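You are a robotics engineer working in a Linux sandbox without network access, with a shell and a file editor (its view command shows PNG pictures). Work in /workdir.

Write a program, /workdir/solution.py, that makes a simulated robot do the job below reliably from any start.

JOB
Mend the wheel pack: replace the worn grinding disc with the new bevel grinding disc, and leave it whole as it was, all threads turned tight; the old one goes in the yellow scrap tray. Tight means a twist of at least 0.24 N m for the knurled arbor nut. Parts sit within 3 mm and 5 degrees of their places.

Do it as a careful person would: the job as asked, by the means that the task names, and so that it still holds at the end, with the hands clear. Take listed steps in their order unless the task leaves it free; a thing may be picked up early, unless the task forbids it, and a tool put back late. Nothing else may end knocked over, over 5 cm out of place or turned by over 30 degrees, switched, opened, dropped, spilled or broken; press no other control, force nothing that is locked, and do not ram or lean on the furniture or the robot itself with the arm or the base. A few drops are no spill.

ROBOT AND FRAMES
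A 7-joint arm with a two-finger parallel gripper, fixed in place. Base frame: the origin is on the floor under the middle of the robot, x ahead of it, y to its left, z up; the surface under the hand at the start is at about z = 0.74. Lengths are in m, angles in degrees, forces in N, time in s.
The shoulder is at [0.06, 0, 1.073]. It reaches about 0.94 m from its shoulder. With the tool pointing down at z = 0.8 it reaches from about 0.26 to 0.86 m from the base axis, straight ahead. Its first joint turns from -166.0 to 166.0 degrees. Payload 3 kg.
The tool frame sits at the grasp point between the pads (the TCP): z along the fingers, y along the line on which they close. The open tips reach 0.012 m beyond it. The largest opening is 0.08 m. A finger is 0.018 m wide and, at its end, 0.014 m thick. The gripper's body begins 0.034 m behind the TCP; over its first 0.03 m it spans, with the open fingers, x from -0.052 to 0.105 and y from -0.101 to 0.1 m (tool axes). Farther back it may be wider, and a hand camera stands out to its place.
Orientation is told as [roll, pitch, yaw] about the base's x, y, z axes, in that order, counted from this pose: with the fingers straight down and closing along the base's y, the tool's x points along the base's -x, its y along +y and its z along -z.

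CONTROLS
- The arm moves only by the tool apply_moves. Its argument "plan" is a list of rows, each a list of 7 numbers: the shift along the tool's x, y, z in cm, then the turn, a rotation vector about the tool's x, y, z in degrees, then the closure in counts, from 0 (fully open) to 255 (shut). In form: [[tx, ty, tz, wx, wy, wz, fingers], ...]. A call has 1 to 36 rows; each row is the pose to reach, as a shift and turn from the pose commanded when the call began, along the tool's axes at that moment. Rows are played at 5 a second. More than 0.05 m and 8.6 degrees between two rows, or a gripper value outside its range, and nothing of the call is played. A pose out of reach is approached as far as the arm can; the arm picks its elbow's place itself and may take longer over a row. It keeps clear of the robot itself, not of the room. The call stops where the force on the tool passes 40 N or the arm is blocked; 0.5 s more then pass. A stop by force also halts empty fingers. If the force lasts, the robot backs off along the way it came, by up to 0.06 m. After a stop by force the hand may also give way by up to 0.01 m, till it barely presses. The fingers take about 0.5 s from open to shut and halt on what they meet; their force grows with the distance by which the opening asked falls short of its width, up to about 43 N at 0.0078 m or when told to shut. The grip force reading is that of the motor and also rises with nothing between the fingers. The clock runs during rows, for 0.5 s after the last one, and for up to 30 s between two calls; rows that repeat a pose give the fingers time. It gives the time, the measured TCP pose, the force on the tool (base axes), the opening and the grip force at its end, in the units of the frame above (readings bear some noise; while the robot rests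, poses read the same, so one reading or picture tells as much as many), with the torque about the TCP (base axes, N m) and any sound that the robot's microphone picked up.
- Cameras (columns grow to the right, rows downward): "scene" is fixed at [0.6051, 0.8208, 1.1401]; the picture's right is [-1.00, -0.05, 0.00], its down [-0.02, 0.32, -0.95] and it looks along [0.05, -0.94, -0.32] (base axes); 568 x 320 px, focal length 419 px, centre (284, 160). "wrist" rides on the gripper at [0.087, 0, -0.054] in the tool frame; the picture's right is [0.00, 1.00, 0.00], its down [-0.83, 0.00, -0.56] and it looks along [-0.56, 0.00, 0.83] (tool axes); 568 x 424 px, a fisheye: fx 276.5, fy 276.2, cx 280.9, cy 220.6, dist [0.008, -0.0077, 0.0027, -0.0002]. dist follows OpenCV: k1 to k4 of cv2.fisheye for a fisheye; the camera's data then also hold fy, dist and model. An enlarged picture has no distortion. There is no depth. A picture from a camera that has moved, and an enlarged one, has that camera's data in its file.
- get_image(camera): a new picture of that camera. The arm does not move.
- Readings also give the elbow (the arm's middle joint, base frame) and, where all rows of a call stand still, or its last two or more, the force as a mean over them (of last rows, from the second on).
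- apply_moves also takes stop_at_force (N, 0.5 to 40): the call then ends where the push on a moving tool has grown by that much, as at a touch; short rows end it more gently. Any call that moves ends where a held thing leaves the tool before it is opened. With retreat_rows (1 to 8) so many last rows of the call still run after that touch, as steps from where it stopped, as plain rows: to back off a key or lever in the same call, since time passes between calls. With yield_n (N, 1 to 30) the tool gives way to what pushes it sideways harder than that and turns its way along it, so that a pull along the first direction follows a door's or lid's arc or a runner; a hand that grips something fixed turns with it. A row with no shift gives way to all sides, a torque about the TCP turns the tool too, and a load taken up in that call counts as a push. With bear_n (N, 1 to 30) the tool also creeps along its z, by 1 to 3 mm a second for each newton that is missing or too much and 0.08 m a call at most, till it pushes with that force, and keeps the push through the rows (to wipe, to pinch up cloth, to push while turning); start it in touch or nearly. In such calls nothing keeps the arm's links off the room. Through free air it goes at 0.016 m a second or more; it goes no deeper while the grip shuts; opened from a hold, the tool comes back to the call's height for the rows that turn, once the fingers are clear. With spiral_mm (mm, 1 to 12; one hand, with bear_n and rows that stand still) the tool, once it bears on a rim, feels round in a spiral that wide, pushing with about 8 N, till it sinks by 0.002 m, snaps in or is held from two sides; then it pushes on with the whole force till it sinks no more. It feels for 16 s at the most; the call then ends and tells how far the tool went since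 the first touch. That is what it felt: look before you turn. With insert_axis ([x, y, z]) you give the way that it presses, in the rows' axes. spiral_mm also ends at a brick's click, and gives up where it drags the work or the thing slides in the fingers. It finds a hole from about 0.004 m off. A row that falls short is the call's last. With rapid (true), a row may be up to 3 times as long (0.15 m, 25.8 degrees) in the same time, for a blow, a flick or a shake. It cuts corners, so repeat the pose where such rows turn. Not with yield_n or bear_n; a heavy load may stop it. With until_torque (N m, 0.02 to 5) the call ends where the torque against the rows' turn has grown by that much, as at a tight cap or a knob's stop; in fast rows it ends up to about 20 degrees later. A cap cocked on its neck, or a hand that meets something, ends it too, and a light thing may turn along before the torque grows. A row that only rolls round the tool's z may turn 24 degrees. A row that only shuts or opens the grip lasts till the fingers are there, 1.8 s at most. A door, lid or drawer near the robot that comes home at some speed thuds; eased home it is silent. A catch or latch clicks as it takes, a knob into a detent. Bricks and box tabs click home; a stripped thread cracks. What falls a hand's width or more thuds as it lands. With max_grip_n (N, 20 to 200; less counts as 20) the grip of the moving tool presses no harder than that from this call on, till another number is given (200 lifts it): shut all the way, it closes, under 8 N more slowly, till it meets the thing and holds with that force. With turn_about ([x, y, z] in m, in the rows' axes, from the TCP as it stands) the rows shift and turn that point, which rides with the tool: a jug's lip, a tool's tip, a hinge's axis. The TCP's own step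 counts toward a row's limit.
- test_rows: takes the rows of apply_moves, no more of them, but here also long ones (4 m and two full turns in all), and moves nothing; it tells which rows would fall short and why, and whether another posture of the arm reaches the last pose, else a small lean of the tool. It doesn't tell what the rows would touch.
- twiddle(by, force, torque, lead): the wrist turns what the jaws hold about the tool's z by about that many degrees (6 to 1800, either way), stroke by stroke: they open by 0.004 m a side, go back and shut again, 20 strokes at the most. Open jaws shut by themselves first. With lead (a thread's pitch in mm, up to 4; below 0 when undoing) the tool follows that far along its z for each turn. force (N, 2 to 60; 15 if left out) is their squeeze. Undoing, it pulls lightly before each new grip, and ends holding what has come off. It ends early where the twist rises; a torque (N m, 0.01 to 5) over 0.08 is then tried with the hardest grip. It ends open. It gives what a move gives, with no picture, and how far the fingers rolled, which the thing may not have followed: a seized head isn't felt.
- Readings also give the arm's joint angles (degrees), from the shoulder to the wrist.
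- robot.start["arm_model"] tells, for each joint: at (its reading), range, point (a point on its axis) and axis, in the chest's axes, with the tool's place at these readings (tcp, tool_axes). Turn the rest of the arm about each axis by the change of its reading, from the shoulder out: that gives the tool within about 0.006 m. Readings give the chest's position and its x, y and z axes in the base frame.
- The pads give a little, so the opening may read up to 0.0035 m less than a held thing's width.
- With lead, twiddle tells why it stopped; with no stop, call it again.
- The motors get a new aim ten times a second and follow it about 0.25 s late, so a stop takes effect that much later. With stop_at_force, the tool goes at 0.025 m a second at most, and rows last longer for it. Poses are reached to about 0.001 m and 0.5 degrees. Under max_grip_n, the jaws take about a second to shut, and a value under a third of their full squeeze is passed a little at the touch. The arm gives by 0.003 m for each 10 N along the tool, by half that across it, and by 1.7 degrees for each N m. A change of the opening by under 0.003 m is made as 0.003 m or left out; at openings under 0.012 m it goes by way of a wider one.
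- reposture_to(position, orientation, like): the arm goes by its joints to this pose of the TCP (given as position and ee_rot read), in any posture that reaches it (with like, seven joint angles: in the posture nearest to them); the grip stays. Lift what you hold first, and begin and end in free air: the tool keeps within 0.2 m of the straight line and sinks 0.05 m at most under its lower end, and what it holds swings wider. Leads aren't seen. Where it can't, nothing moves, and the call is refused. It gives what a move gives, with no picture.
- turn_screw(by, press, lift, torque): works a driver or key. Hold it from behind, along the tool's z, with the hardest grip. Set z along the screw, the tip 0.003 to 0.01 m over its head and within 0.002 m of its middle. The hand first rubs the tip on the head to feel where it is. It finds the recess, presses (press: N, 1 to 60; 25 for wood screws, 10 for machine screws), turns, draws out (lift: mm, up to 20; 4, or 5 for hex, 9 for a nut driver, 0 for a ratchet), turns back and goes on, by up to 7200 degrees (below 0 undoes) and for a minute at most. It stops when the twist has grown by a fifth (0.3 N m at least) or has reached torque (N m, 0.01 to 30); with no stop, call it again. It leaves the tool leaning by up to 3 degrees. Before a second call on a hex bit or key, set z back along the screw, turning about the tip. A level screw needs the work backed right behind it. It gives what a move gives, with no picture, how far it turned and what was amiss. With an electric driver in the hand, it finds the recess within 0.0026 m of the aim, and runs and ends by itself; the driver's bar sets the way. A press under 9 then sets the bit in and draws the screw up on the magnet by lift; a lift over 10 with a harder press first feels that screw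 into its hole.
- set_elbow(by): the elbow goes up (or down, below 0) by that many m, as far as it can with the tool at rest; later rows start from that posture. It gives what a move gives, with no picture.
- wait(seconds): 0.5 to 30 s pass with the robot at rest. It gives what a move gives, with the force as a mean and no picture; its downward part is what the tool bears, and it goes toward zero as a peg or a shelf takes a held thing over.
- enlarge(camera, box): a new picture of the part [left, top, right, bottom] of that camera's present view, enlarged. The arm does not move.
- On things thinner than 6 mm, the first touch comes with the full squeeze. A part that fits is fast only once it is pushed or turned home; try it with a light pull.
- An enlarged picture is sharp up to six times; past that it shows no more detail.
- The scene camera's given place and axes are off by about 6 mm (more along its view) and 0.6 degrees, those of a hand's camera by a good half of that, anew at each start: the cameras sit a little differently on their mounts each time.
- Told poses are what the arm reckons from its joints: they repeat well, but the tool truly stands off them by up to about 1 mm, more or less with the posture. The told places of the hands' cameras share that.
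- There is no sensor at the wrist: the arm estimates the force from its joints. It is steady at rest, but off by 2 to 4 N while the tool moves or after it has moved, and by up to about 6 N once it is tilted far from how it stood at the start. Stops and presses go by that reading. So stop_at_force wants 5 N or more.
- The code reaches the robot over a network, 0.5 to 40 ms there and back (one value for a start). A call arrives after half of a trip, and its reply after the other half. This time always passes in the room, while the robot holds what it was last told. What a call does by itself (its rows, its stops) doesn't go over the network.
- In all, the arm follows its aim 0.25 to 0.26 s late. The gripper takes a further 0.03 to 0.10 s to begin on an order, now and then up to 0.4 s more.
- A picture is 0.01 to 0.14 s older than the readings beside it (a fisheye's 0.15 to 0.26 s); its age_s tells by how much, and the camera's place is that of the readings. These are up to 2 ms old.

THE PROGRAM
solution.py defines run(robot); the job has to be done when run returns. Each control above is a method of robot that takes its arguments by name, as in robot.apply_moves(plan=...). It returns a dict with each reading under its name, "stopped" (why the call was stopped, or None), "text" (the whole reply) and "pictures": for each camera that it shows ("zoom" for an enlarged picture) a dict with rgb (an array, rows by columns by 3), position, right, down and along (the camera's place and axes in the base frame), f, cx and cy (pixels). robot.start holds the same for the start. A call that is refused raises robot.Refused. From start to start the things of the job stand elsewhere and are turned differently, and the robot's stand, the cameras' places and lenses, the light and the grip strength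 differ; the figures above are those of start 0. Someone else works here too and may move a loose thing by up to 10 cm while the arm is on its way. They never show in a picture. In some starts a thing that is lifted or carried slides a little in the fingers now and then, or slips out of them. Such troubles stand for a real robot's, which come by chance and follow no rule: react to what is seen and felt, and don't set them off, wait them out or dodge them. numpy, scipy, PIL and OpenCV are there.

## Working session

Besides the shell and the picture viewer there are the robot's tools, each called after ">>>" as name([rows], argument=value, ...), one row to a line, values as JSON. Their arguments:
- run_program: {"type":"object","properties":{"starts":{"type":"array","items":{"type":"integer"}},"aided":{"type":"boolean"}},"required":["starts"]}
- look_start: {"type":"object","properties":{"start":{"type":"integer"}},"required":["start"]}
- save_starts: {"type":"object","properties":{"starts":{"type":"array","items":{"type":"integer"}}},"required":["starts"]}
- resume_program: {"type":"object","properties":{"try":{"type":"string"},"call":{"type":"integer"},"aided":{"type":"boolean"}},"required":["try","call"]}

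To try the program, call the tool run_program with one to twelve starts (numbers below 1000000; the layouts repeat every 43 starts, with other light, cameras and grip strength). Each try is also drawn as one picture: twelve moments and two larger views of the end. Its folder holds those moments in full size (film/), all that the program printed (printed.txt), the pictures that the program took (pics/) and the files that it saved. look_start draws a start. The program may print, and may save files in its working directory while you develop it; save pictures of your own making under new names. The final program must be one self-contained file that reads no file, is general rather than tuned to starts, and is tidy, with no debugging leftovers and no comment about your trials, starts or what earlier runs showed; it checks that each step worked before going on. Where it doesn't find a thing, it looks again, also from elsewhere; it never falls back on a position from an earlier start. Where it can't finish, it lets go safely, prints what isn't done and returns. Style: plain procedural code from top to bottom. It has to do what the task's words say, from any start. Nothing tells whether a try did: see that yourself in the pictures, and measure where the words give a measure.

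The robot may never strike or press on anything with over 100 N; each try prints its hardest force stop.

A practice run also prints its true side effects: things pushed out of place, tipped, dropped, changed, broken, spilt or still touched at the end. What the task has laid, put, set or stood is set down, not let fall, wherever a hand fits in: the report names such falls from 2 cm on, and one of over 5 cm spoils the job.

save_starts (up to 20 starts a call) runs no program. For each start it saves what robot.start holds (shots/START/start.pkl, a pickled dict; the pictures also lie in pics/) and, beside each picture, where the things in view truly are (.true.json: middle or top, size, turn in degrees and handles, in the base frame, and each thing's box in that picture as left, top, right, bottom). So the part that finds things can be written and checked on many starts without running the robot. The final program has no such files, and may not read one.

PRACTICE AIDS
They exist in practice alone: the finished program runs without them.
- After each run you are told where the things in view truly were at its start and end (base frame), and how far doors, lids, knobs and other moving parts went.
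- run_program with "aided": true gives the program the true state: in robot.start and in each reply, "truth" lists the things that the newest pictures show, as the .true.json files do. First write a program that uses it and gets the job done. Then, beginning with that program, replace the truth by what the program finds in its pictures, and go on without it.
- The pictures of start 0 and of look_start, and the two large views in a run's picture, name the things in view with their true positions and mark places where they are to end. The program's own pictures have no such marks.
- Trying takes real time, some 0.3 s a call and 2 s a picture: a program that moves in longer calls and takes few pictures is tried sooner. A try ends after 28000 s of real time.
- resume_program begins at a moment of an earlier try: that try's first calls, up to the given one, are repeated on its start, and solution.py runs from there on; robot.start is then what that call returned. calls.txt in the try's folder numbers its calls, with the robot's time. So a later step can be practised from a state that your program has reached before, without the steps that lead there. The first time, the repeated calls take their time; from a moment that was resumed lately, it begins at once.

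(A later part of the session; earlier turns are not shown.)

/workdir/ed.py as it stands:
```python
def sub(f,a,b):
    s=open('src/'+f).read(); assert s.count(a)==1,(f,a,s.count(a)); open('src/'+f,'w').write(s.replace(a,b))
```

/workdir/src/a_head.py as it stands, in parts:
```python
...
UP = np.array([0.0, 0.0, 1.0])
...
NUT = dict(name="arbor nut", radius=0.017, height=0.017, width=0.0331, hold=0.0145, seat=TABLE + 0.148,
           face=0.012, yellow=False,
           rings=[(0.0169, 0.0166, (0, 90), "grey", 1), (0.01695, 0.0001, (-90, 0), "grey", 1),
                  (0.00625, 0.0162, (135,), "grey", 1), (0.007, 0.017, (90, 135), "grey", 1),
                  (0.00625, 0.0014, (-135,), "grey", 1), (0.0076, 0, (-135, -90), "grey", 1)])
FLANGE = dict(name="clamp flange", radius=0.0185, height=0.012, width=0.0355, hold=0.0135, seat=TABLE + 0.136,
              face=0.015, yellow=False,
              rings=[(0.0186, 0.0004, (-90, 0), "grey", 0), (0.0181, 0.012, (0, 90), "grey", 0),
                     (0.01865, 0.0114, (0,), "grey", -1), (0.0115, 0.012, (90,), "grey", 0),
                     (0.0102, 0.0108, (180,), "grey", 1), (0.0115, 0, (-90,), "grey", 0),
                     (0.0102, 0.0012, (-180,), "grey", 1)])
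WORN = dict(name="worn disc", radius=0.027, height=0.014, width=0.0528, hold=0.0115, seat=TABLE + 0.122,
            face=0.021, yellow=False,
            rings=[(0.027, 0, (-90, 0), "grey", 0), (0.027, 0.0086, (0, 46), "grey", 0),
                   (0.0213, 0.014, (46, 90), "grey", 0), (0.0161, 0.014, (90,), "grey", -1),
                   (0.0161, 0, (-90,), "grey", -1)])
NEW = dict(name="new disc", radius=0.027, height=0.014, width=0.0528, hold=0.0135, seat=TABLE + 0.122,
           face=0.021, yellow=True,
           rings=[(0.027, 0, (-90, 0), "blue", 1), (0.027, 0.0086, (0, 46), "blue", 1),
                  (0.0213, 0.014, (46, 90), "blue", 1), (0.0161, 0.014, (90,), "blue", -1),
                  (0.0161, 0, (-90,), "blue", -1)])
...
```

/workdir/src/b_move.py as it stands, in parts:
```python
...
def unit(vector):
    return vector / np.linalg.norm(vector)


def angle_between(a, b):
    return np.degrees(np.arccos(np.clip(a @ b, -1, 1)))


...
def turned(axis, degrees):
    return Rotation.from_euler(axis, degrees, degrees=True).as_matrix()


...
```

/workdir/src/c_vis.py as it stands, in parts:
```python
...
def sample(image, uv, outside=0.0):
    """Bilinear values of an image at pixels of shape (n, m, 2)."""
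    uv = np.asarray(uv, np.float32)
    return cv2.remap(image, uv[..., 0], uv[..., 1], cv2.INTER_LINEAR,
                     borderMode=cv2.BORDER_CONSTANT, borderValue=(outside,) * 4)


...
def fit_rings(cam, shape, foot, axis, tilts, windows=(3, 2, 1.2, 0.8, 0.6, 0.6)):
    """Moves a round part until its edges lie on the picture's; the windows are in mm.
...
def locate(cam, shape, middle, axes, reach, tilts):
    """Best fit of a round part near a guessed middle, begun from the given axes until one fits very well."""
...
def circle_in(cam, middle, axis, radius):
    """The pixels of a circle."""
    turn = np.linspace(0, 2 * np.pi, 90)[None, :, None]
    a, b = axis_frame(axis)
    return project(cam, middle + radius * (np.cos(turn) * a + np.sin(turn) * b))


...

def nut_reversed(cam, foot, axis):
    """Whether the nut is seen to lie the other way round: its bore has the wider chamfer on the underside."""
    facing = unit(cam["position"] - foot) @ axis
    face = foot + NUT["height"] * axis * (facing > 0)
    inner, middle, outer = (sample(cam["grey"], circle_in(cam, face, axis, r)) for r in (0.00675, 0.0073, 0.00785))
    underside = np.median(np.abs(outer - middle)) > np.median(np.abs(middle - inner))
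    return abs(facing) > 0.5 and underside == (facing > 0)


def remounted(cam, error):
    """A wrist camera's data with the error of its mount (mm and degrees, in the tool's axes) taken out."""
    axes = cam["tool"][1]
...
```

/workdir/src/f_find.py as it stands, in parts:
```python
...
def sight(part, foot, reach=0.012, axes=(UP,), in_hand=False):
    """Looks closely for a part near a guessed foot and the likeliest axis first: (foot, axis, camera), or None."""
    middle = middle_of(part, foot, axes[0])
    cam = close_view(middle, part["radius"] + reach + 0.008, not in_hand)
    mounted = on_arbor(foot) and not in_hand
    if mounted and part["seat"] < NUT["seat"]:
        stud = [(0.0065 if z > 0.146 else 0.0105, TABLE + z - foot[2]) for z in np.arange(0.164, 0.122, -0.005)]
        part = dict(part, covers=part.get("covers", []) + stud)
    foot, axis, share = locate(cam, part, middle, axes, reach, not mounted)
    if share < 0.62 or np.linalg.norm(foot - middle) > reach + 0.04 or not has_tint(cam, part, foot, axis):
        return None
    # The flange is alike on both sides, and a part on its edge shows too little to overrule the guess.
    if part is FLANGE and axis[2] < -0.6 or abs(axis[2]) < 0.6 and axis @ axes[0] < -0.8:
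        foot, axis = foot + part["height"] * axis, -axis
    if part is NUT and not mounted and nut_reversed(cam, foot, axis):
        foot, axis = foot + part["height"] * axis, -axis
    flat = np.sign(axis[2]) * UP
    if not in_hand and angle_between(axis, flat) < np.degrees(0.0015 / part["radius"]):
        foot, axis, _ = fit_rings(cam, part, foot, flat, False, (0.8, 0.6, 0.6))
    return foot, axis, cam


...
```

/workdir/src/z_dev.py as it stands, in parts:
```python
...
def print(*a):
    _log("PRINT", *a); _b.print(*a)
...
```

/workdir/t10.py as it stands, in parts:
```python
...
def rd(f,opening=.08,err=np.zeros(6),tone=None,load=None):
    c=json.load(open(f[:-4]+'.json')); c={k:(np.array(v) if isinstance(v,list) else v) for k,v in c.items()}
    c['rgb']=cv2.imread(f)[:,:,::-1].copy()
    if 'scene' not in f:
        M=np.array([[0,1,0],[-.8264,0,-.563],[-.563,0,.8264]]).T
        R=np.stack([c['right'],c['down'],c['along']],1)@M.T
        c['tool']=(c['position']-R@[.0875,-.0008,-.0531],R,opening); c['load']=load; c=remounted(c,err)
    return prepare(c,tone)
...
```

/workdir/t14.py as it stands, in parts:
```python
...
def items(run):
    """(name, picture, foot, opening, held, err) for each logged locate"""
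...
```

```bash
cd /workdir && cat src/g_job.py src/z_dev.py build.py
```

```text
# ---------------------------------------------------------------- handling the parts

def close_on(part, foot, axis):
    """Grips a part that lies at the given pose."""
    set_opening(0)
    if abs(state["opening"] - part["width"]) > 0.0016:
        raise Setback(f"the fingers did not close on the {part['name']}")
    state["held"] = part
    state["in hand"] = ((foot - state["tcp"]) @ state["axes"] * (1, 0, 1), axis @ state["axes"])


def release(part):
    """Opens the fingers a little and leaves the part where it is."""
    state["held"] = None
    foot, axis = (state["axes"] @ vector for vector in state["in hand"])
    state["places"][part["name"]] = state["tcp"] + foot
    state["lies"][part["name"]] = unit(at_height(axis, 0)) if abs(axis[2]) < 0.5 else np.sign(axis[2]) * UP
    set_opening(part["width"] + 0.009)


def reach_down(tcp, axes):
    """Lowers the open fingers round a part."""
    move_exactly(tcp - 0.025 * axes[:, 2], axes)
    if move(tcp, axes, 0.004, force=7) and np.linalg.norm(state["tcp"] - tcp) > 0.003:
        raise Setback("the fingers met something on their way down")


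def turn_nut(degrees, force, torque):
    """Turns the nut stroke by stroke, following its thread. Gives why that ended early, or None."""
    way = 1 if degrees > 0 else -1
    if state["opening"] > NUT["width"] + 0.004:
        # A stroke takes half a turn; from here it stays clear of the last joint's ends.
        move(at_height(state["arbor"], state["tcp"][2]), tool_axes(azimuth(state["arbor"]) + MID_SPIN + 90 * way))
    state["grip"] = counts(NUT["width"] + 0.016)
    return note(state["robot"].twiddle(by=round(degrees), force=force, lead=way * PITCH, torque=torque))["stopped"]


def unscrew():
    """Turns the nut that lies between the fingers off its thread, and holds it."""
    for _ in range(6):
        stopped = turn_nut(-720, 30, 1.0)
        if stopped and "come off" in stopped:
            return
        if stopped:
            raise Setback(f"the nut does not turn ({stopped})")
    raise Setback("the nut has not come off")


def take_off(part):
    """Takes the topmost part off the arbor."""
    spin = MID_SPIN - 90 if part is NUT else 0
    set_opening(part["width"] + 0.014)
    foot = over_pack(spin)
    z = part["seat"] if abs(foot[2] - part["seat"]) < 0.003 else foot[2]
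    axes = tool_axes(azimuth(state["arbor"]) + spin)
    reach_down(at_height(state["arbor"], z + part["hold"]), axes)
    if part is NUT:
        unscrew()
    close_on(part, state["tcp"] - part["hold"] * UP, UP)
    if move(at_height(state["tcp"], STUD_TOP + 0.022), state["axes"], 0.004, force=12):
        state["held"] = None
        raise Setback(f"the {part['name']} sticks on the arbor")
    state["places"][part["name"]] = at_height(state["arbor"], TABLE)
    move(at_height(state["tcp"], CRUISE), state["axes"])


def pick_up(part):
    """Picks a loose part up."""
    set_opening(part["width"] + 0.013)
    foot, axis = find_loose(part)
    map_board([state["wide"]], foot, 0.35)
    map_cap([state["wide"]], foot)
    tcp, axes = plan_grip(part, foot, axis)
    travel(tcp - 0.06 * axes[:, 2], axes)
    seen = sight(part, foot, 0.008, (axis,))
    before, middle = middle_of(part, foot, axis), seen and middle_of(part, *seen[:2])
    if not seen or np.linalg.norm(middle - before) > 0.007:
        raise Setback(f"the {part['name']} is no longer where it was")
    if abs(seen[1][2]) == 1 and middle[2] < TABLE + 0.003 + part["height"] / 2:
        middle = along_sight(seen[2], middle, TABLE + part["height"] / 2)
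    tcp = tcp + middle - before
    tcp[2] = max(tcp[2], TABLE + 0.0005 + lowest_of_hand(axes, part["width"] + 0.013))
    reach_down(tcp, axes)
    close_on(part, foot + middle - before, axis)
    move(tcp - 0.05 * axes[:, 2], axes, 0.015)


def fetch(part):
    if state["held"] is part:
        return
    if on_arbor(state["places"][part["name"]]):
        take_off(part)
    else:
        pick_up(part)


def set_down(part, spots):
    """Sets the held part down on the best of the spots and draws the hand back."""
    measure_hold(part)
    tcp, axes = plan_release(part, spots)
    travel(tcp + 0.04 * UP, axes)
    move_exactly(tcp + 0.025 * UP, axes)
    move(tcp - 0.004 * UP, axes, 0.002, force=6)
    if state["tcp"][2] > tcp[2] + 0.012:
        raise Setback(f"the {part['name']} met something on its way down")
    release(part)
    move(state["tcp"] - 0.06 * axes[:, 2], axes, 0.02)


def find_room():
    """Looks for bare pieces of the table."""
    for z, aside in ((CRUISE, 0), (1.02, 0), (1.02, -15), (1.02, 15)):
        look_from(state["arbor"], 0.18, z, aside=aside)
        spots = bare_spots(wide_view())
        if spots:
            return spots
    raise Setback("no bare piece of table is in sight")


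def lay_aside(part):
    """Lays a part on a bare piece of the table, and takes it anew until it lies right side up."""
    for _ in range(4):
        fetch(part)
        set_down(part, find_room())
        if state["lies"][part["name"]][2] > 0.9:
            seen = sight(part, at_height(state["places"][part["name"]], TABLE)) or find_loose(part)
            state["places"][part["name"]], state["lies"][part["name"]] = seen[:2]
            if seen[1][2] > 0.9:
                return
    raise Setback(f"the {part['name']} does not lie right side up")


def lies_in_tray(part, foot, axis):
    middle, turn = state["tray"]
    return np.all(np.abs((middle_of(part, foot, axis) - middle) @ turn) < (0.06, 0.05, 0.032))


def scrap(part):
    """Lays a part in the scrap tray."""
    fetch(part)
    if angle_between(state["in hand"][1], -UP) > 45:
        lay_aside(part)
        fetch(part)
    find_tray()
    middle, turn = state["tray"]
    set_down(part, [(40 * np.hypot(x, y), middle + turn @ (x, y, 0))
                    for x in np.linspace(-0.033, 0.033, 7) for y in np.linspace(-0.023, 0.023, 5)])
    seen = sight(part, at_height(state["places"][part["name"]], TRAY_FLOOR)) or find_loose(part)
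    if not lies_in_tray(part, *seen[:2]):
        raise Setback(f"the {part['name']} does not lie in the tray")


def lower_onto_pack(part, spin, rest):
    """Brings a part over the stud and lowers it until its foot stands at the height of its rest."""
    fetch(part)
    straight = measure_hold(part)
    if straight:
        over_pack(spin)
        straight = measure_hold(part)
    if not straight:
        lay_aside(part)
        raise Setback(f"the {part['name']} sat askew in the fingers")
    offset = state["in hand"][0]
    axes = tool_axes(azimuth(state["arbor"]) + spin)
    move_exactly(at_height(state["arbor"], STUD_TOP + 0.006) - axes @ offset, axes)
    for _ in range(4):
        before = state["tcp"][2]
        move(at_height(state["arbor"], rest - 0.003) - axes @ offset, axes, 0.003, force=8)
        if (state["tcp"] + axes @ offset)[2] < rest + 0.003:
            return
        if before - state["tcp"][2] < 0.001:
            break
    raise Setback(f"the {part['name']} did not go down on the arbor")


def mount(part):
    """Slides a part on to the arbor and checks that it is seated."""
    lower_onto_pack(part, 0, part["seat"])
    release(part)
    if abs(over_pack()[2] - part["seat"]) > 0.0025:
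        raise Setback(f"the {part['name']} is not seated")


def screw_on():
    """Starts the nut on the stud, turns it down on to the flange and checks that it is there."""
    lower_onto_pack(NUT, MID_SPIN + 135, NUT["seat"] + 0.0105)
    note(state["robot"].apply_moves(plan=[[0, 0, 0, 0, 0, 7.5 * row, SHUT] for row in range(1, 9)], bear_n=6))
    state["held"] = None
    state["places"][NUT["name"]] = at_height(state["arbor"], NUT["seat"])
    lowest = NUT["seat"] + state["in hand"][0][2] - 0.0015
    for _ in range(6):
        turns = np.clip((state["tcp"][2] - lowest) / PITCH * 1000, 0.5, 2)
        if turn_nut(360 * turns, 20, 0.3) or state["tcp"][2] < lowest:
            break
    set_opening(NUT["width"] + 0.014)
    if abs(over_pack(MID_SPIN)[2] - NUT["seat"]) > 0.0025:
        raise Setback("the nut has not gone down on to the flange")


def roll(degrees):
    """Turns the tool on the spot, and gives the twist that it feels then."""
    note(state["robot"].apply_moves(plan=[[0, 0, 0, 0, 0, degrees, state["grip"]]]))
    return state["twist"]


def tighten():
    """Turns the nut on in small steps until the twist is well past what counts as tight."""
    set_opening(NUT["width"] + 0.014)
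    over_pack(110)
    reach_down(at_height(state["arbor"], NUT["seat"] + NUT["hold"]), tool_axes(azimuth(state["arbor"]) + 110))
    idle = np.median([roll(2) for _ in range(5)])
    close_on(NUT, at_height(state["arbor"], NUT["seat"]), UP)
    state["held"] = None
    twists = []
    for _ in range(80):
        twists.append(roll(2) - idle)
        twist = np.median(twists[-3:]) if len(twists) > 2 else 0
        # Once it is tight, a twist that has stopped growing means that the whole arbor turns along.
        if twist > 1.8 * TIGHT or np.sum(np.array(twists) > 1.3 * TIGHT) > 7:
            break
    set_opening(NUT["width"] + 0.014)
    move(at_height(state["tcp"], CRUISE), state["axes"], 0.02)
    if max(twist, np.median(twists[-8:])) < 1.3 * TIGHT:
        raise Setback("the nut is not tight yet")
    print(f"The nut is tight: {twist:.2f} N m.")


def check_result():
    """Looks at the pack and the tray once more, and leaves the hand high above the table."""
    if abs(over_pack()[2] - NUT["seat"]) > 0.0025:
        raise Setback("the pack does not have its old height")
    find_tray()
    if not lies_in_tray(WORN, *find_loose(WORN)):
        scrap(WORN)
    look_from(state["arbor"], 0.2, 1.08)


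# ---------------------------------------------------------------- the job

def back_off():
    """Takes the hand up into free air; it keeps hold of a part that it carries."""
    if not state["held"] and state["opening"] < 0.07:
        set_opening(state["opening"] + 0.009 if state["grip"] == SHUT else state["opening"])
    if state["tcp"][2] < CRUISE:
        move(at_height(state["tcp"], CRUISE), state["axes"], 0.01)


def see_through(step, *parts):
    """Does a step, anew after each setback. Tells whether it has worked."""
    for attempt in range(8):
        try:
            if attempt:
                back_off()
            step(*parts)
            return True
        except (Setback, state["robot"].Refused) as setback:
            print(f"Setback: {setback}.")
    return False


def run(robot):
    state.clear()
    state.update({"robot": robot, "held": None, "grip": 0, "aim": np.zeros(3), "things": {}, "lies": {},
                  "camera offsets": []})
    note(robot.start)
    steps = [("find the things of the job", survey),
             ("take the nut off", lay_aside, NUT),
             ("take the flange off", lay_aside, FLANGE),
             ("put the worn disc in the scrap tray", scrap, WORN),
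             ("fit the new disc", mount, NEW),
             ("put the flange back", mount, FLANGE),
             ("screw the nut on", screw_on),
             ("tighten the nut", tighten),
             ("check the result", check_result)]
    for number, (_, step, *parts) in enumerate(steps):
        if not see_through(step, *parts):
            if state["held"]:
                see_through(lay_aside, state["held"])
            see_through(back_off)
            print("Not done: " + "; ".join(text for text, *_ in steps[number:]) + ".")
            return
    print("The wheel pack is mended.")


# ================================================================ development logging (not part of the program)
import time as _time, traceback as _tb, pickle as _pk, builtins as _b
_LOG = []
def _r(x, n=4):
    if isinstance(x, dict): return x.get("name", "cam")
    if isinstance(x, np.ndarray): return np.round(x, n).tolist() if x.size < 10 else "arr"
    if isinstance(x, (tuple, list)): return [_r(y, n) for y in x[:4]]
    if isinstance(x, (float, np.floating)): return round(float(x), n)
    return x
def _log(*a): _LOG.append(" ".join(str(x) for x in a))
def print(*a):
    _log("PRINT", *a); _b.print(*a)
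class _Proxy:
    def __init__(s, r): s.r = r; s.n = 0; s.Refused = r.Refused; s.start = r.start; s.t = 0
    def __getattr__(s, name):
        f = getattr(s.r, name)
        def call(**k):
            s.n += 1
            y = f(**k); s.t = y.get("time_s", s.t)
            if name == "apply_moves":
                _log("   ", s.n, "t%.0f" % y["time_s"], "mv%d" % len(k["plan"]), "g%d" % k["plan"][-1][6], k.get("stop_at_force", ""), y["position"], y["ee_rot"], "F", y["ft_force"], "Tz", y["ft_torque"][2], "o", y["opening"], "j", np.round(y["joint angles"]).astype(int).tolist(), "e%.2f" % ((np.array(y["elbow"]) - SHOULDER) @ unit(np.cross(UP, np.array(y["position"]) - SHOULDER))), (y["stopped"] or "")[:150], "SOUND " + str(y.get("sound")) if y.get("sound") else "")
            elif name in ("twiddle", "set_elbow", "reposture_to"):
                _log("   ", s.n, "t%.0f" % y["time_s"], name, k, y["position"], y["ee_rot"], "F", y["ft_force"], "o", y["opening"], "j", np.round(y["joint angles"]).astype(int).tolist(), "e%.2f" % ((np.array(y["elbow"]) - SHOULDER) @ unit(np.cross(UP, np.array(y["position"]) - SHOULDER))), y.get("fingers rolled"), y["stopped"])
            elif name == "test_rows": _log("   ", s.n, name, y["text"][:200].replace("\n", " "))
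            elif name != "wait": _log("   ", s.n, name, k.get("camera"), k.get("box", ""))
            return y
        return call
def _wrap(name, show):
    f = globals()[name]
    def g(*a, **k):
        t = _time.process_time()
        if show is None: _log("STEP", name, _r(a), "call", state["robot"].n); _STATES[state["robot"].n, name] = _pk.dumps({k: v for k, v in state.items() if k not in ("robot", "wide")})
        y = f(*a, **k)
        if show and show(a, y) is not True: _log("  >", name, show(a, y), "%.1fs" % (_time.process_time() - t))
        return y
    globals()[name] = g
_STATES = {}
_see = see_through
def see_through(step, *parts):
    import builtins
    globals()["range"] = lambda *a: builtins.range(*((4,) if a == (8,) else a))
    return _see(step, *parts)
def _pose(a, y):
    return _r(y[0]), "spin %.0f lean %.0f" % (yaw_of(y[1], azimuth(y[0]) + 45) - azimuth(y[0]), angle_between(y[1][:, 2], -UP))
_wrap("locate", lambda a, y: (a[1]["name"], _r(y[0]), "tilt %.1f share %.2f" % (angle_between(y[1], UP), y[2]), "tint", bool(has_tint(a[0], a[1], y[0], y[1]))))
_wrap("sight", lambda a, y: (_r((y[0] - state["tcp"]) @ state["axes"] * 1000, 1), _r(np.degrees(y[1] @ state["axes"])[:2], 1)) if y and len(a) > 4 else (_r(y[1], 2) if y and y[1][2] < .99 else True if y else "none"))
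_wrap("measure_hold", lambda a, y: (_r(state["in hand"][0] * 1000, 1), _r(np.degrees(state["in hand"][1][:2]), 1), y))
_wrap("over_pack", lambda a, y: (_r(y), _r(state["arbor"])))
_wrap("calibrate", lambda a, y: (_r(state["mount error"], 1), _r(state["arbor"])))
_wrap("match_sides", lambda a, y: (a[2][0][3], _r(y)))
_wrap("arbor_in", lambda a, y: _r(y))
_wrap("likely_spots", lambda a, y: _r(y, 3))
_wrap("map_leaflet", lambda a, y: {k: _r(v[0].mean(0), 3) for k, v in state["things"].items()})
_wrap("plan_grip", _pose); _wrap("plan_release", _pose)
for _n in "survey lay_aside scrap mount screw_on tighten check_result take_off pick_up back_off".split(): _wrap(_n, None)
_run = run
def run(robot):
    p = _Proxy(robot)
    try: _run(p)
    except Exception: print(_tb.format_exc()[-260:])
    _b.print("sim time", p.t, "calls", p.n)
    open("log.txt", "w").write("\n".join(_LOG)); _pk.dump(_STATES, open("states.pkl", "wb"))
import sys,glob,pickle,base64,zlib
parts=sorted(glob.glob('src/[a-g]_*.py'))+([] if 'final' in sys.argv else ['src/z_dev.py'])
s=''.join(open(p).read() for p in parts)
if 'exp' in sys.argv:
    f=sys.argv[2]
    if len(sys.argv)>3:
        run,call,step=sys.argv[3:6]
        blob=base64.b64encode(zlib.compress(pickle.load(open(f'runs/{run}/states.pkl','rb'))[int(call),step])).decode()
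        s+=f'\nimport base64,zlib\ndef _load(robot):\n    state.update(_pk.loads(zlib.decompress(base64.b64decode("{blob}"))))\n    state["robot"]=robot; state.setdefault("camera offsets",[]); state.setdefault("lies",{}); robot.n={call}; note(robot.wait(seconds=0.5)); wide_view()\n'
    s+='\n'+open(f).read()
open('solution.py','w').write(s)
```

```bash
cd /workdir && cat t21.py; echo ------; cat t22.py; echo ------; cat t10.py; echo -----; cat t14.py; echo ----; cat lg.py; echo ----; cat lg2.py
```

```text
exec(open('t14.py').read().split("if __name__")[0])
OUT=dict(NUT,rings=NUT['rings'][:2]); R={}
for run in sorted(glob.glob('runs/017_*')):
    run=run[5:]
    for i in items(run):
        if not(i['err'].any() and i['name']=='arbor nut' and (i['held'] or i['foot'][2]<.76) and i['tilt']<5 and i['share']>.7): continue
        inv=run=='017_start1' and int(i['f'][-12:-9])>80
        c=rd(i['f'],i['o'],i['err']); f,a,sh=fit_rings(c,OUT,i['foot'],UP,False,(1,.6,.6))
        d=np.linalg.norm(f-c['position']); away=unit(at_height(f-c['position'],0)); side=np.cross(UP,away)
        r=np.arange(.004,.0095,.00005); t=np.radians(np.arange(0,360,3))
        pts=f+.017*UP+r[None,:,None]*(np.cos(t)[:,None,None]*away+np.sin(t)[:,None,None]*side)
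        g=sample(c['grey'],project(c,pts)); g=np.abs(g-g[:,-10:].mean(1,keepdims=True))
        band=lambda lo,hi: g[:,(r>lo)&(r<hi)].mean()
        e=np.array([r[np.flatnonzero(x>.06)[-1]] if (x>.06).any() else 0 for x in g])
        R.setdefault((inv,0 if d<.13 else 1 if d<.2 else 2),[]).append('%.1f/%.1f'%(1000*np.median(e),1000*np.percentile(e,70)))
for k in sorted(R): print(k,' '.join(R[k][:22]))
------
exec(open('t14.py').read().split("if __name__")[0])
R={}
for run in sorted(glob.glob('runs/017_*'))+['runs/016_start0','runs/014_start30']:
    run=run[5:]
    for i in items(run):
        if not(i['err'].any() and i['name']=='arbor nut' and (i['held'] or i['foot'][2]<.76) and i['tilt']<5 and i['share']>.7): continue
        inv=run=='017_start1' and int(i['f'][-12:-9])>80
        c=rd(i['f'],i['o'],i['err']); f,a,sh=locate(c,NUT,i['foot']+.0085*UP,[UP,-UP],.004,True)
        if a[2]<0: f=f+.017*a; a=-a; fl='-'
        else: fl='+'
        inner, middle, outer = (sample(c["grey"], circle_in(c, f+.017*a, a, r)) for r in (0.00675, 0.0073, 0.00785))
        R.setdefault(inv,[]).append('%s%.0f:%.0f/%.0f%s'%(fl,sh*100,100*np.median(abs(outer-middle)),100*np.median(abs(middle-inner)),'' if nut_reversed(c,f,a)==inv else '!!!'))
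for k in R: print(k,' '.join(R[k]))
------
import sys,glob,json,pickle,time,numpy as np,cv2
exec(''.join(open(p).read() for p in sorted(glob.glob('src/[a-g]_*.py'))))
np.set_printoptions(precision=4,suppress=True,linewidth=200)
def rd(f,opening=.08,err=np.zeros(6),tone=None,load=None):
    c=json.load(open(f[:-4]+'.json')); c={k:(np.array(v) if isinstance(v,list) else v) for k,v in c.items()}
    c['rgb']=cv2.imread(f)[:,:,::-1].copy()
    if 'scene' not in f:
        M=np.array([[0,1,0],[-.8264,0,-.563],[-.563,0,.8264]]).T
        R=np.stack([c['right'],c['down'],c['along']],1)@M.T
        c['tool']=(c['position']-R@[.0875,-.0008,-.0531],R,opening); c['load']=load; c=remounted(c,err)
    return prepare(c,tone)
def truths(s):
    th={}
    for c in ('scene','wrist'):
        for t in json.load(open(f'shots/{s%43}/pics/000_{c}.true.json'))['things']: th[t['name']]=t
    return th
def overlay(c,shape,foot,axis,size=None):
    im=c['rgb'][:,:,::-1].astype(np.float32); im=np.uint8(255*(im/255)**.6); im=np.ascontiguousarray(im); im[c['clear']==0]//=2
    o,n,k=ring_points(c,shape,foot,axis)
    for u,v in project(c,foot+o): cv2.circle(im,(int(u*8),int(v*8)),10,(0,0,255),-1,cv2.LINE_AA,3)
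    return im
def misses(c,shape,foot,axis,win=1.0):
    o,n,k=ring_points(c,shape,foot,axis); uv=project(c,foot+o); px=c['f']*.001/np.linalg.norm(foot-c['position']); sh=np.linspace(-1,1,41)*win*px
    st=edge_steps(c,shape,uv,n,k,sh,max(1.2,.2*px)); b=st.argmax(1); ok=st.max(1)>.04
    return ' '.join('%d:%+.2f(%d/%d)'%(j,np.median(sh[b][(k==j)&ok]/px) if ((k==j)&ok).any() else 0,((k==j)&ok&(abs(sh[b]/px)<.3)).sum(),(k==j).sum()) for j in np.unique(k))
def tile(ims,cols,H,out='v/a.png'):
    ims=[cv2.resize(i,(H,H),interpolation=cv2.INTER_AREA) for i in ims]
    while len(ims)%cols: ims.append(ims[0]*0)
    cv2.imwrite(out,np.vstack([np.hstack(ims[i:i+cols]) for i in range(0,len(ims),cols)]))
-----
exec(open('t10.py').read())
import re
def items(run):
    """(name, picture, foot, opening, held, err) for each logged locate"""
    L=open(f'runs/{run}/log.txt').read().split('\n'); zs=sorted(glob.glob(f'runs/{run}/pics/*zoom.png')); k=len(zs)-sum(' enlarge ' in l for l in L)-1; o=.08; err=np.zeros(6); out=[]; g=0
    for l in L:
        if ' enlarge ' in l: k+=1
        m=re.search(r' o ([\d.]+) ',l)
        if m: o=float(m[1])
        if '> calibrate' in l: err=np.array(eval(l[l.index('('):l.rindex(')')+1])[0])
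        if '> locate' in l:
            v=eval(l[l.index('('):l.rindex(')')+1]); out.append(dict(name=v[0],f=zs[k],foot=np.array(v[1]),o=o,err=err,share=float(v[2].split()[-1]),tilt=float(v[2].split()[1])))
    for it in out:
        c=json.load(open(it['f'][:-4]+'.json')); it['held']=np.linalg.norm(it['foot']-c['position'])<.118 and it['o']<.054 and it['foot'][2]>.76 and it['err'].any()
    return out
if __name__=='__main__':
    ims=[]
    for run in ('014_start0','014_start30'):
        I=[i for i in items(run) if i['err'].any()]
        for name in ('arbor nut','clamp flange'):
            J=[i for i in I if i['name']==name]
            for sel in ([i for i in J if i['foot'][2]<.76][:2],[i for i in J if i['held']][1:2],[i for i in J if not i['held'] and i['foot'][2]>.8][:1]):
                for i in sel:
                    c=rd(i['f'],i['o'],i['err']); u,v=project(c,i['foot']+.008*UP); r=c['f']*.024/np.linalg.norm(i['foot']-c['position'])
                    im=cv2.warpAffine(c['rgb'][:,:,::-1],np.array([[200/r,0,200-u*200/r],[0,200/r,200-v*200/r]]),(400,400),flags=cv2.INTER_CUBIC)
                    ims.append(np.uint8(255*(im/255.)**(.55 if 'nut' in name else 1)))
    tile(ims[:12],4,380)
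----
import sys,re
# compact log view: lg.py run [from call] [to call] [m]
f=sys.argv[1]; a=int(sys.argv[2]) if len(sys.argv)>2 else 0; b=int(sys.argv[3]) if len(sys.argv)>3 else 9999; moves='m' in sys.argv[4:]; n=0
for l in open(f'runs/{f}/log.txt'):
    l=l.rstrip(); m=re.match(r'\s+(\d+) ',l)
    if m: n=int(m[1])
    if not a<=n<=b or 'enlarge' in l or 'get_image' in l: continue
    if m and ' mv' in l and not moves and not re.search(r'g\d+ \d|stopped|SOUND',l): continue
    l=re.sub(r"np\.(True|False)_",r"\1",l); l=re.sub(r"[',()]",'',l); l=l.replace(' tint True','').replace('0.0s','').replace('0.1s','').replace('0.','.').replace('  > ',' ').replace('locate ','')
    l=re.sub(r'stopped in row (\d+): the force on the tool changed.*',r'STOP',l)
    if not moves: l=re.sub(r' j \[.*?\]','',l)
    print(l[:190].strip())
----
import sys,re,subprocess
# lg2.py run pattern before after [max]: compact log round matches
run,pat,b,a=sys.argv[1],sys.argv[2],int(sys.argv[3]),int(sys.argv[4]); mx=int(sys.argv[5]) if len(sys.argv)>5 else 99
L=subprocess.run(['python','lg.py',run,'0','9999','m'],capture_output=True,text=True).stdout.split('\n')
L=[re.sub(r' j \[.*?\] e\S+','',l) for l in L]; L=[re.sub(r' t\d+ ',' ',l) for l in L]; L=[re.sub(r' \d?\.\ds$','',l) for l in L]
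keep=set()
for i in [i for i,l in enumerate(L) if re.search(pat,l)][:mx]: keep|=set(range(max(i-b,0),min(i+a+1,len(L))))
last=-1
for i in sorted(keep):
    if i!=last+1: print('--')
    print(L[i]); last=i
```

```bash
cd /workdir && python - <<'E'
from ed import sub
sub('c_vis.py','''    face = foot + NUT["height"] * axis * (facing > 0)
    inner, middle, outer = (sample(cam["grey"], circle_in(cam, face, axis, r)) for r in (0.00675, 0.0073, 0.00785))
    underside = np.median(np.abs(outer - middle)) > np.median(np.abs(middle - inner))
    return abs(facing) > 0.5 and underside == (facing > 0)
''','''    foot = fit_rings(cam, dict(NUT, rings=NUT["rings"][:2]), foot, axis, False, (1, 0.6, 0.6))[0]
    face = foot + NUT["height"] * axis * (facing > 0)
    radii = np.arange(0.0095, 0.004, -0.00005)
    grey = np.vstack([sample(cam["grey"], circle_in(cam, face, axis, radius)) for radius in radii])
    off_face = np.abs(grey - grey[:10].mean(0)) > 0.06
    chamfer = np.median(radii[np.argmax(off_face, 0)] * off_face.any(0))
    return abs(facing) > 0.5 and (chamfer > 0.00733) == (facing > 0)
''')
E
cat > t22.py <<'E'
exec(open('t14.py').read().split("if __name__")[0])
import inspect
R={}
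def chamfer(cam,foot,axis):
    facing = unit(cam["position"] - foot) @ axis
    foot = fit_rings(cam, dict(NUT, rings=NUT["rings"][:2]), foot, axis, False, (1, 0.6, 0.6))[0]
    face = foot + NUT["height"] * axis * (facing > 0)
    radii = np.arange(0.0095, 0.004, -0.00005)
    grey = np.vstack([sample(cam["grey"], circle_in(cam, face, axis, radius)) for radius in radii])
    off_face = np.abs(grey - grey[:10].mean(0)) > 0.06
    return np.median(radii[np.argmax(off_face, 0)] * off_face.any(0))
for run in sorted(glob.glob('runs/017_*'))+['runs/016_start0','runs/014_start30']:
    run=run[5:]
    for i in items(run):
        if not(i['err'].any() and i['name']=='arbor nut' and (i['held'] or i['foot'][2]<.76) and i['tilt']<5 and i['share']>.7): continue
        inv=run=='017_start1' and int(i['f'][-12:-9])>80
        c=rd(i['f'],i['o'],i['err']); f,a,sh=locate(c,NUT,i['foot']+.0085*UP,[UP,-UP],.004,True)
        fl='-' if a[2]<0 else '+'
        R.setdefault(inv,[]).append('%s%.0f:%.2f%s'%(fl,sh*100,1000*chamfer(c,f,a),'' if (nut_reversed(c,f,a)!=(a[2]<0))==inv else '!!!'))
for k in R: print(k,' '.join(R[k]))
E
python t22.py
```

```text
False +83:6.90 +96:7.00 +99:7.05 +95:7.05 +75:6.85 +94:7.00 +100:7.05 +96:7.18 +97:7.23 +96:7.10 +100:7.05 +92:7.05 +96:6.95 +95:7.00 +76:6.85 +93:6.95 +96:6.95 +93:7.08 +100:7.00 +96:7.00 +76:7.00 +97:6.98 +99:7.15 +100:7.20 +100:7.15 +100:7.15 +100:7.20 +100:7.15 +99:7.05 +94:6.95 +75:6.88 +93:6.90 +100:7.05 +87:7.20 +96:7.03 +94:7.00 +94:7.00 +100:7.03 +80:7.08 +80:7.08 +81:7.15 +81:7.05 +80:7.10 +80:7.15 +80:7.15 +96:7.00 +96:7.00 +99:7.05 +97:7.05 +77:6.95 +98:6.98 +96:7.28 -81:7.10 +96:7.03 +93:7.00 +79:6.85 +95:7.00 +100:7.13 +100:7.05 +95:6.95 +79:6.75 +96:6.95 +100:7.05 -73:6.98 +100:7.05 +97:6.98 +80:6.75 +97:6.95 +100:7.00 -76:6.95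 +99:7.05 +98:7.00 +81:6.80 +95:6.95 +100:7.05 +88:7.10 +100:7.05 +96:6.95
True +76:7.23!!! +89:7.45 +91:7.65 +97:7.40 +80:7.18!!! +94:7.40 -100:7.70 -100:7.80
```

```bash
cd /workdir && python t21.py
```

```text
(False, 0) 7.1/7.1 7.0/7.2 7.1/7.3 7.1/7.3 7.1/7.3 7.1/7.2 7.0/7.0 6.8/7.2 7.1/7.4 7.0/7.1 7.0/7.2 7.1/7.5 7.1/7.5 7.0/7.1 7.1/7.6 7.0/7.1 7.0/7.2 7.0/7.3 7.1/7.4 7.0/7.3 6.9/7.2 7.0/7.4
(False, 1) 6.9/7.0 7.0/7.0 6.9/7.0 7.0/7.1 6.9/6.9 6.9/6.9 6.9/7.0 6.9/7.0 6.9/7.0 6.9/7.0 6.9/7.0 6.9/7.0 6.9/7.1
(False, 2) 7.0/7.0 6.9/7.0 6.9/7.0 7.0/7.0 7.0/7.0
(True, 0) 7.6/7.8 7.6/7.7 7.7/7.8
(True, 1) 7.5/7.6 7.6/7.7 7.5/7.6
(True, 2) 7.6/7.6 7.6/7.6
```

```bash
cd /workdir && python - <<'E'
s=open('t22.py').read()
s=s.replace("        fl='-' if","        if not i['held']: a=np.sign(a[2])*UP; f=fit_rings(c,NUT,f,a,False,(.8,.6,.6))[0]\n        fl=('h' if i['held'] else '')+'-' if")
open('t22.py','w').write(s)
E
python t22.py
```

```text
False +83:7.00 +96:6.95 +99:7.05 +95:6.98 +75:7.00 +94:6.95 +100:7.05 +96:7.18 +97:7.23 +96:7.10 +100:7.05 +92:7.05 +96:6.95 +95:6.95 +76:6.95 +93:6.90 +96:6.95 +93:7.08 +100:7.00 +96:6.95 +76:7.00 +97:6.90 +99:7.15 +100:7.20 +100:7.15 +100:7.15 +100:7.20 +100:7.15 +99:7.05 +94:6.95 +75:6.98 +93:6.90 +100:7.05 +87:7.20 +96:7.03 +94:6.95 +94:6.95 +100:7.03 +80:7.08 +80:7.08 +81:7.15 +81:7.05 +80:7.10 +80:7.15 +80:7.15 +96:7.00 +96:7.00 +99:7.05 +97:7.05 +77:7.05 +98:6.95 +96:7.28 h-81:7.10 +96:7.03 +93:6.95 +79:7.00 +95:7.00 +100:7.13 +100:7.05 +95:7.00 +79:7.00 +96:7.00 +100:7.05 h-73:6.98 +100:7.05 +97:6.95 +80:7.00 +97:6.98 +100:7.00 h-76:6.95 +99:7.05 +98:6.95 +81:7.00 +95:6.95 +100:7.05 +88:7.10 +100:7.05 +96:6.95
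True +76:7.60 +89:7.50 +91:7.65 +97:7.60 +80:7.55 +94:7.55 h-100:7.70 h-100:7.80
```

```bash
cd /workdir && cat > t23.py <<'E'
exec(open('t14.py').read().split("if __name__")[0])
R={}
P={p['name']:p for p in (NUT,FLANGE,WORN,NEW)}
for run in sorted(glob.glob('runs/017_*'))+['runs/016_start0','runs/014_start30']:
    run=run[5:]
    for i in items(run):
        if not(i['err'].any() and i['name'] in P and not i['held'] and i['foot'][2]<.76 and i['share']>.6): continue
        inv=run=='017_start1' and int(i['f'][-12:-9])>80 and i['name']=='arbor nut'
        p=P[i['name']]
        c=rd(i['f'],i['o'],i['err']); f,a,sh=locate(c,p,i['foot']+.0085*UP,[UP,-UP]+[turned("z", h)[0] for h in range(0, 360, 30)],.008,True)
        d=np.linalg.norm(f-c['position'])
        R.setdefault((i['name'],inv,bool(d>.2)),[]).append('%.0f:%.0f'%(sh*100,angle_between(a,UP)))
for k in sorted(R): print(k,' '.join(R[k]))
E
time python t23.py
```

```text
('arbor nut', False, False) 96:1 95:1 94:1 92:0 95:0 93:1 96:1 97:1 94:1 92:1 94:1 94:1 96:1 97:1 98:1 93:1 95:0 95:0 96:1 97:1 97:0 98:1 95:0 96:0
('arbor nut', False, True) 83:1 74:2 76:2 76:1 75:2 74:179 77:1 79:1 79:2 80:2 81:2
('arbor nut', True, False) 89:1 97:2 94:2
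('arbor nut', True, True) 76:4 80:4
('clamp flange', False, False) 96:0 96:0 97:0 98:0 97:0 99:0 99:0 100:1 100:1 92:0 96:0 96:0 96:0 98:0 98:0 95:0 98:0 95:0 96:0 96:0 96:0
('clamp flange', False, True) 89:0 88:0 99:0 89:1 86:0 88:0 83:0 93:0 91:0
('new disc', False, False) 100:13 100:7 100:0 100:0 100:9 100:1 100:1 100:1 100:0 100:0 100:0 100:0 100:12 100:0 100:0 100:0 100:7 100:8 99:13 100:1 100:0
('new disc', False, True) 100:12 100:8 100:0 99:9 100:1 100:0 100:0 100:0 100:12 100:0 100:0 100:7 99:8 100:13 100:1
('worn disc', False, False) 93:0 93:0 91:1 94:0 93:0 76:0 88:0 64:0 90:0 92:0
('worn disc', False, True) 95:0 96:0 96:0 86:0 96:0 91:0
real	0m31.463s
user	0m30.559s
sys	0m0.731s
```

```bash
cd /workdir && python - <<'E'
from ed import sub
sub('c_vis.py','''def nut_reversed(cam, foot, axis):
    """Whether the nut is seen to lie the other way round: its bore has the wider chamfer on the underside."""
    facing = unit(cam["position"] - foot) @ axis
    foot = fit_rings(cam, dict(NUT, rings=NUT["rings"][:2]), foot, axis, False, (1, 0.6, 0.6))[0]
    face = foot + NUT["height"] * axis * (facing > 0)
    radii = np.arange(0.0095, 0.004, -0.00005)
    grey = np.vstack([sample(cam["grey"], circle_in(cam, face, axis, radius)) for radius in radii])
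    off_face = np.abs(grey - grey[:10].mean(0)) > 0.06
    chamfer = np.median(radii[np.argmax(off_face, 0)] * off_face.any(0))
    return abs(facing) > 0.5 and (chamfer > 0.00733) == (facing > 0)
''','''def shows_underside(cam, foot, axis):
    """Whether the nut's upper face is its underside, where the bore has the wider chamfer."""
    foot = fit_rings(cam, dict(NUT, rings=NUT["rings"][:2]), foot, axis, False, (1, 0.6, 0.6))[0]
    face = foot + NUT["height"] * axis * (axis[2] > 0)
    radii = np.arange(0.0095, 0.004, -0.00005)
    grey = np.vstack([sample(cam["grey"], circle_in(cam, face, axis, radius)) for radius in radii])
    off_face = np.abs(grey - grey[:10].mean(0)) > 0.06
    return np.median(radii[np.argmax(off_face, 0)] * off_face.any(0)) > 0.0073
''')
sub('f_find.py','''    # The flange is alike on both sides, and a part on its edge shows too little to overrule the guess.
    if part is FLANGE and axis[2] < -0.6 or abs(axis[2]) < 0.6 and axis @ axes[0] < -0.8:
        foot, axis = foot + part["height"] * axis, -axis
    if part is NUT and not mounted and nut_reversed(cam, foot, axis):
        foot, axis = foot + part["height"] * axis, -axis
    flat = np.sign(axis[2]) * UP
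    if not in_hand and angle_between(axis, flat) < np.degrees(0.0015 / part["radius"]):
        foot, axis, _ = fit_rings(cam, part, foot, flat, False, (0.8, 0.6, 0.6))
    return foot, axis, cam
''','''    if in_hand or mounted:
        return foot, axis, cam
    flat = np.sign(axis[2]) * UP
    if angle_between(axis, flat) < np.degrees(0.0015 / part["radius"]):
        foot, axis, _ = fit_rings(cam, part, foot, flat, False, (0.8, 0.6, 0.6))
    if abs(axis[2]) < 0.6:
        reverse = axis @ axes[0] < -0.8     # on its edge, a part shows too little to overrule the guess
    elif part is NUT:
        reverse = shows_underside(cam, foot, axis) == (axis[2] > 0)
    else:
        reverse = part is FLANGE and axis[2] < 0        # it is alike on both sides
    return (foot + part["height"] * axis, -axis, cam) if reverse else (foot, axis, cam)
''')
E
python build.py && python -c "import solution"
```

```text
  File "/workdir/build.py", line 9
    s+=f'\nimport base64,zlib\ndef _load(robot):\n    state.update(_pk.loads(zlib.decompress(base64.b64decode("{blob}"))))\n    state["robot"]=robot; state.setdefault("camera offsets",[]); state.setdefault("lies",{}); robot.n={call}; note(robot.wait(seconds=0.5)); wide_view()\n'
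                                                                                                                                                                                                                      ^
SyntaxError: f-string: valid expression required before '}'
```

>>> run_program(starts=[17])

```text
start 17: the program ran to its end; ended at 40 s after 42 calls; force stops 1, the hardest at 40 N; side effects: none; picture: runs/023_start17/film.png
truly, at the start (base frame, m): grinding arbor middle [0.485, 0.673, 0.822], turned -29.0 degrees; flat grinding disc middle [0.485, 0.673, 0.804], turned -29.0 degrees; red spacer middle [0.485, 0.673, 0.817], turned -29.0 degrees; conical grinding disc middle [0.485, 0.673, 0.834], turned -29.0 degrees; purple spacer middle [0.485, 0.673, 0.853], turned -29.0 degrees; bevel grinding disc middle [0.5, 0.448, 0.751], turned -9.0 degrees; clamp flange middle [0.485, 0.673, 0.882], turned -29.0 degrees; knurled arbor nut middle [0.485, 0.673, 0.896], turned -29.0 degrees; worn grinding disc middle [0.485, 0.673, 0.869], turned -29.0 degrees; yellow scrap tray top [0.313, 0.618, 0.744], turned -42.0 degrees
truly, at the end (base frame, m): grinding arbor middle [0.485, 0.673, 0.822], turned -29.0 degrees; flat grinding disc middle [0.485, 0.673, 0.804], turned -29.0 degrees; red spacer middle [0.485, 0.673, 0.817], turned -29.0 degrees; conical grinding disc middle [0.485, 0.673, 0.834], turned -29.0 degrees; purple spacer middle [0.485, 0.673, 0.853], turned -29.0 degrees; bevel grinding disc middle [0.5, 0.448, 0.751], turned -9.0 degrees; clamp flange middle [0.485, 0.673, 0.882], turned -29.0 degrees; knurled arbor nut middle [0.485, 0.673, 0.896], turned -29.0 degrees; worn grinding disc middle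 [0.485, 0.673, 0.869], turned -29.0 degrees; yellow scrap tray top [0.313, 0.618, 0.744], turned -42.0 degrees
raise Setback(f"a move was cut short ({stopped or 'out of reach'})")
<run_path>.Setback: a move was cut short (stopped in row 7: the force on the tool passed its limit at 40 N (the readings are from after the stop); the commanded pose is now the measured one)

sim time 39.9 calls 126
```

```bash
cd /workdir && sed -i 's/state.setdefault("lies",{})/state.setdefault("lies",dict())/' build.py && python build.py && python -c "import solution" && tail -5 solution.py
```

```text
    p = _Proxy(robot)
    try: _run(p)
    except Exception: print(_tb.format_exc()[-260:])
    _b.print("sim time", p.t, "calls", p.n)
    open("log.txt", "w").write("\n".join(_LOG)); _pk.dump(_STATES, open("states.pkl", "wb"))
```

>>> run_program(starts=[17])

```text
start 17: the program ran to its end; ended at 662 s after 313 calls; force stops 0; side effects: none; picture: runs/024_start17/film.png
truly, at the start (base frame, m): grinding arbor middle [0.485, 0.673, 0.822], turned -29.0 degrees; flat grinding disc middle [0.485, 0.673, 0.804], turned -29.0 degrees; red spacer middle [0.485, 0.673, 0.817], turned -29.0 degrees; conical grinding disc middle [0.485, 0.673, 0.834], turned -29.0 degrees; purple spacer middle [0.485, 0.673, 0.853], turned -29.0 degrees; bevel grinding disc middle [0.5, 0.448, 0.751], turned -9.0 degrees; clamp flange middle [0.485, 0.673, 0.882], turned -29.0 degrees; knurled arbor nut middle [0.485, 0.673, 0.896], turned -29.0 degrees; worn grinding disc middle [0.485, 0.673, 0.869], turned -29.0 degrees; yellow scrap tray top [0.313, 0.618, 0.744], turned -42.0 degrees
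truly, at the end (base frame, m): grinding arbor middle [0.486, 0.673, 0.822], turned -31.0 degrees; flat grinding disc middle [0.486, 0.673, 0.804], turned -33.0 degrees; red spacer middle [0.486, 0.673, 0.817], turned -33.0 degrees; conical grinding disc middle [0.486, 0.673, 0.834], turned -34.0 degrees; purple spacer middle [0.486, 0.673, 0.853], turned -35.0 degrees; bevel grinding disc middle [0.486, 0.673, 0.869], turned 45.0 degrees; clamp flange middle [0.486, 0.673, 0.882], turned -28.0 degrees; knurled arbor nut middle [0.486, 0.673, 0.896], turned 160.0 degrees; worn grinding disc middle [0.314, 0.617, 0.751], turned 1.0 degrees; yellow scrap tray top [0.313, 0.618, 0.744], turned -42.0 degrees; scrap tray middle [0.313, 0.618, 0.754], turned -42.0 degrees; blue sealing cap middle [0.617, 0.652, 0.758], turned -55.0 degrees; peg board middle [0.628, 0.38, 0.752], turned -43.0 degrees
Setback: the new disc did not go down on the arbor.
Setback: the new disc sat askew in the fingers.
Setback: the clamp flange slipped out of the fingers.
The nut is tight: 0.49 N m.
The wheel pack is mended.
sim time 661.9 calls 313
```

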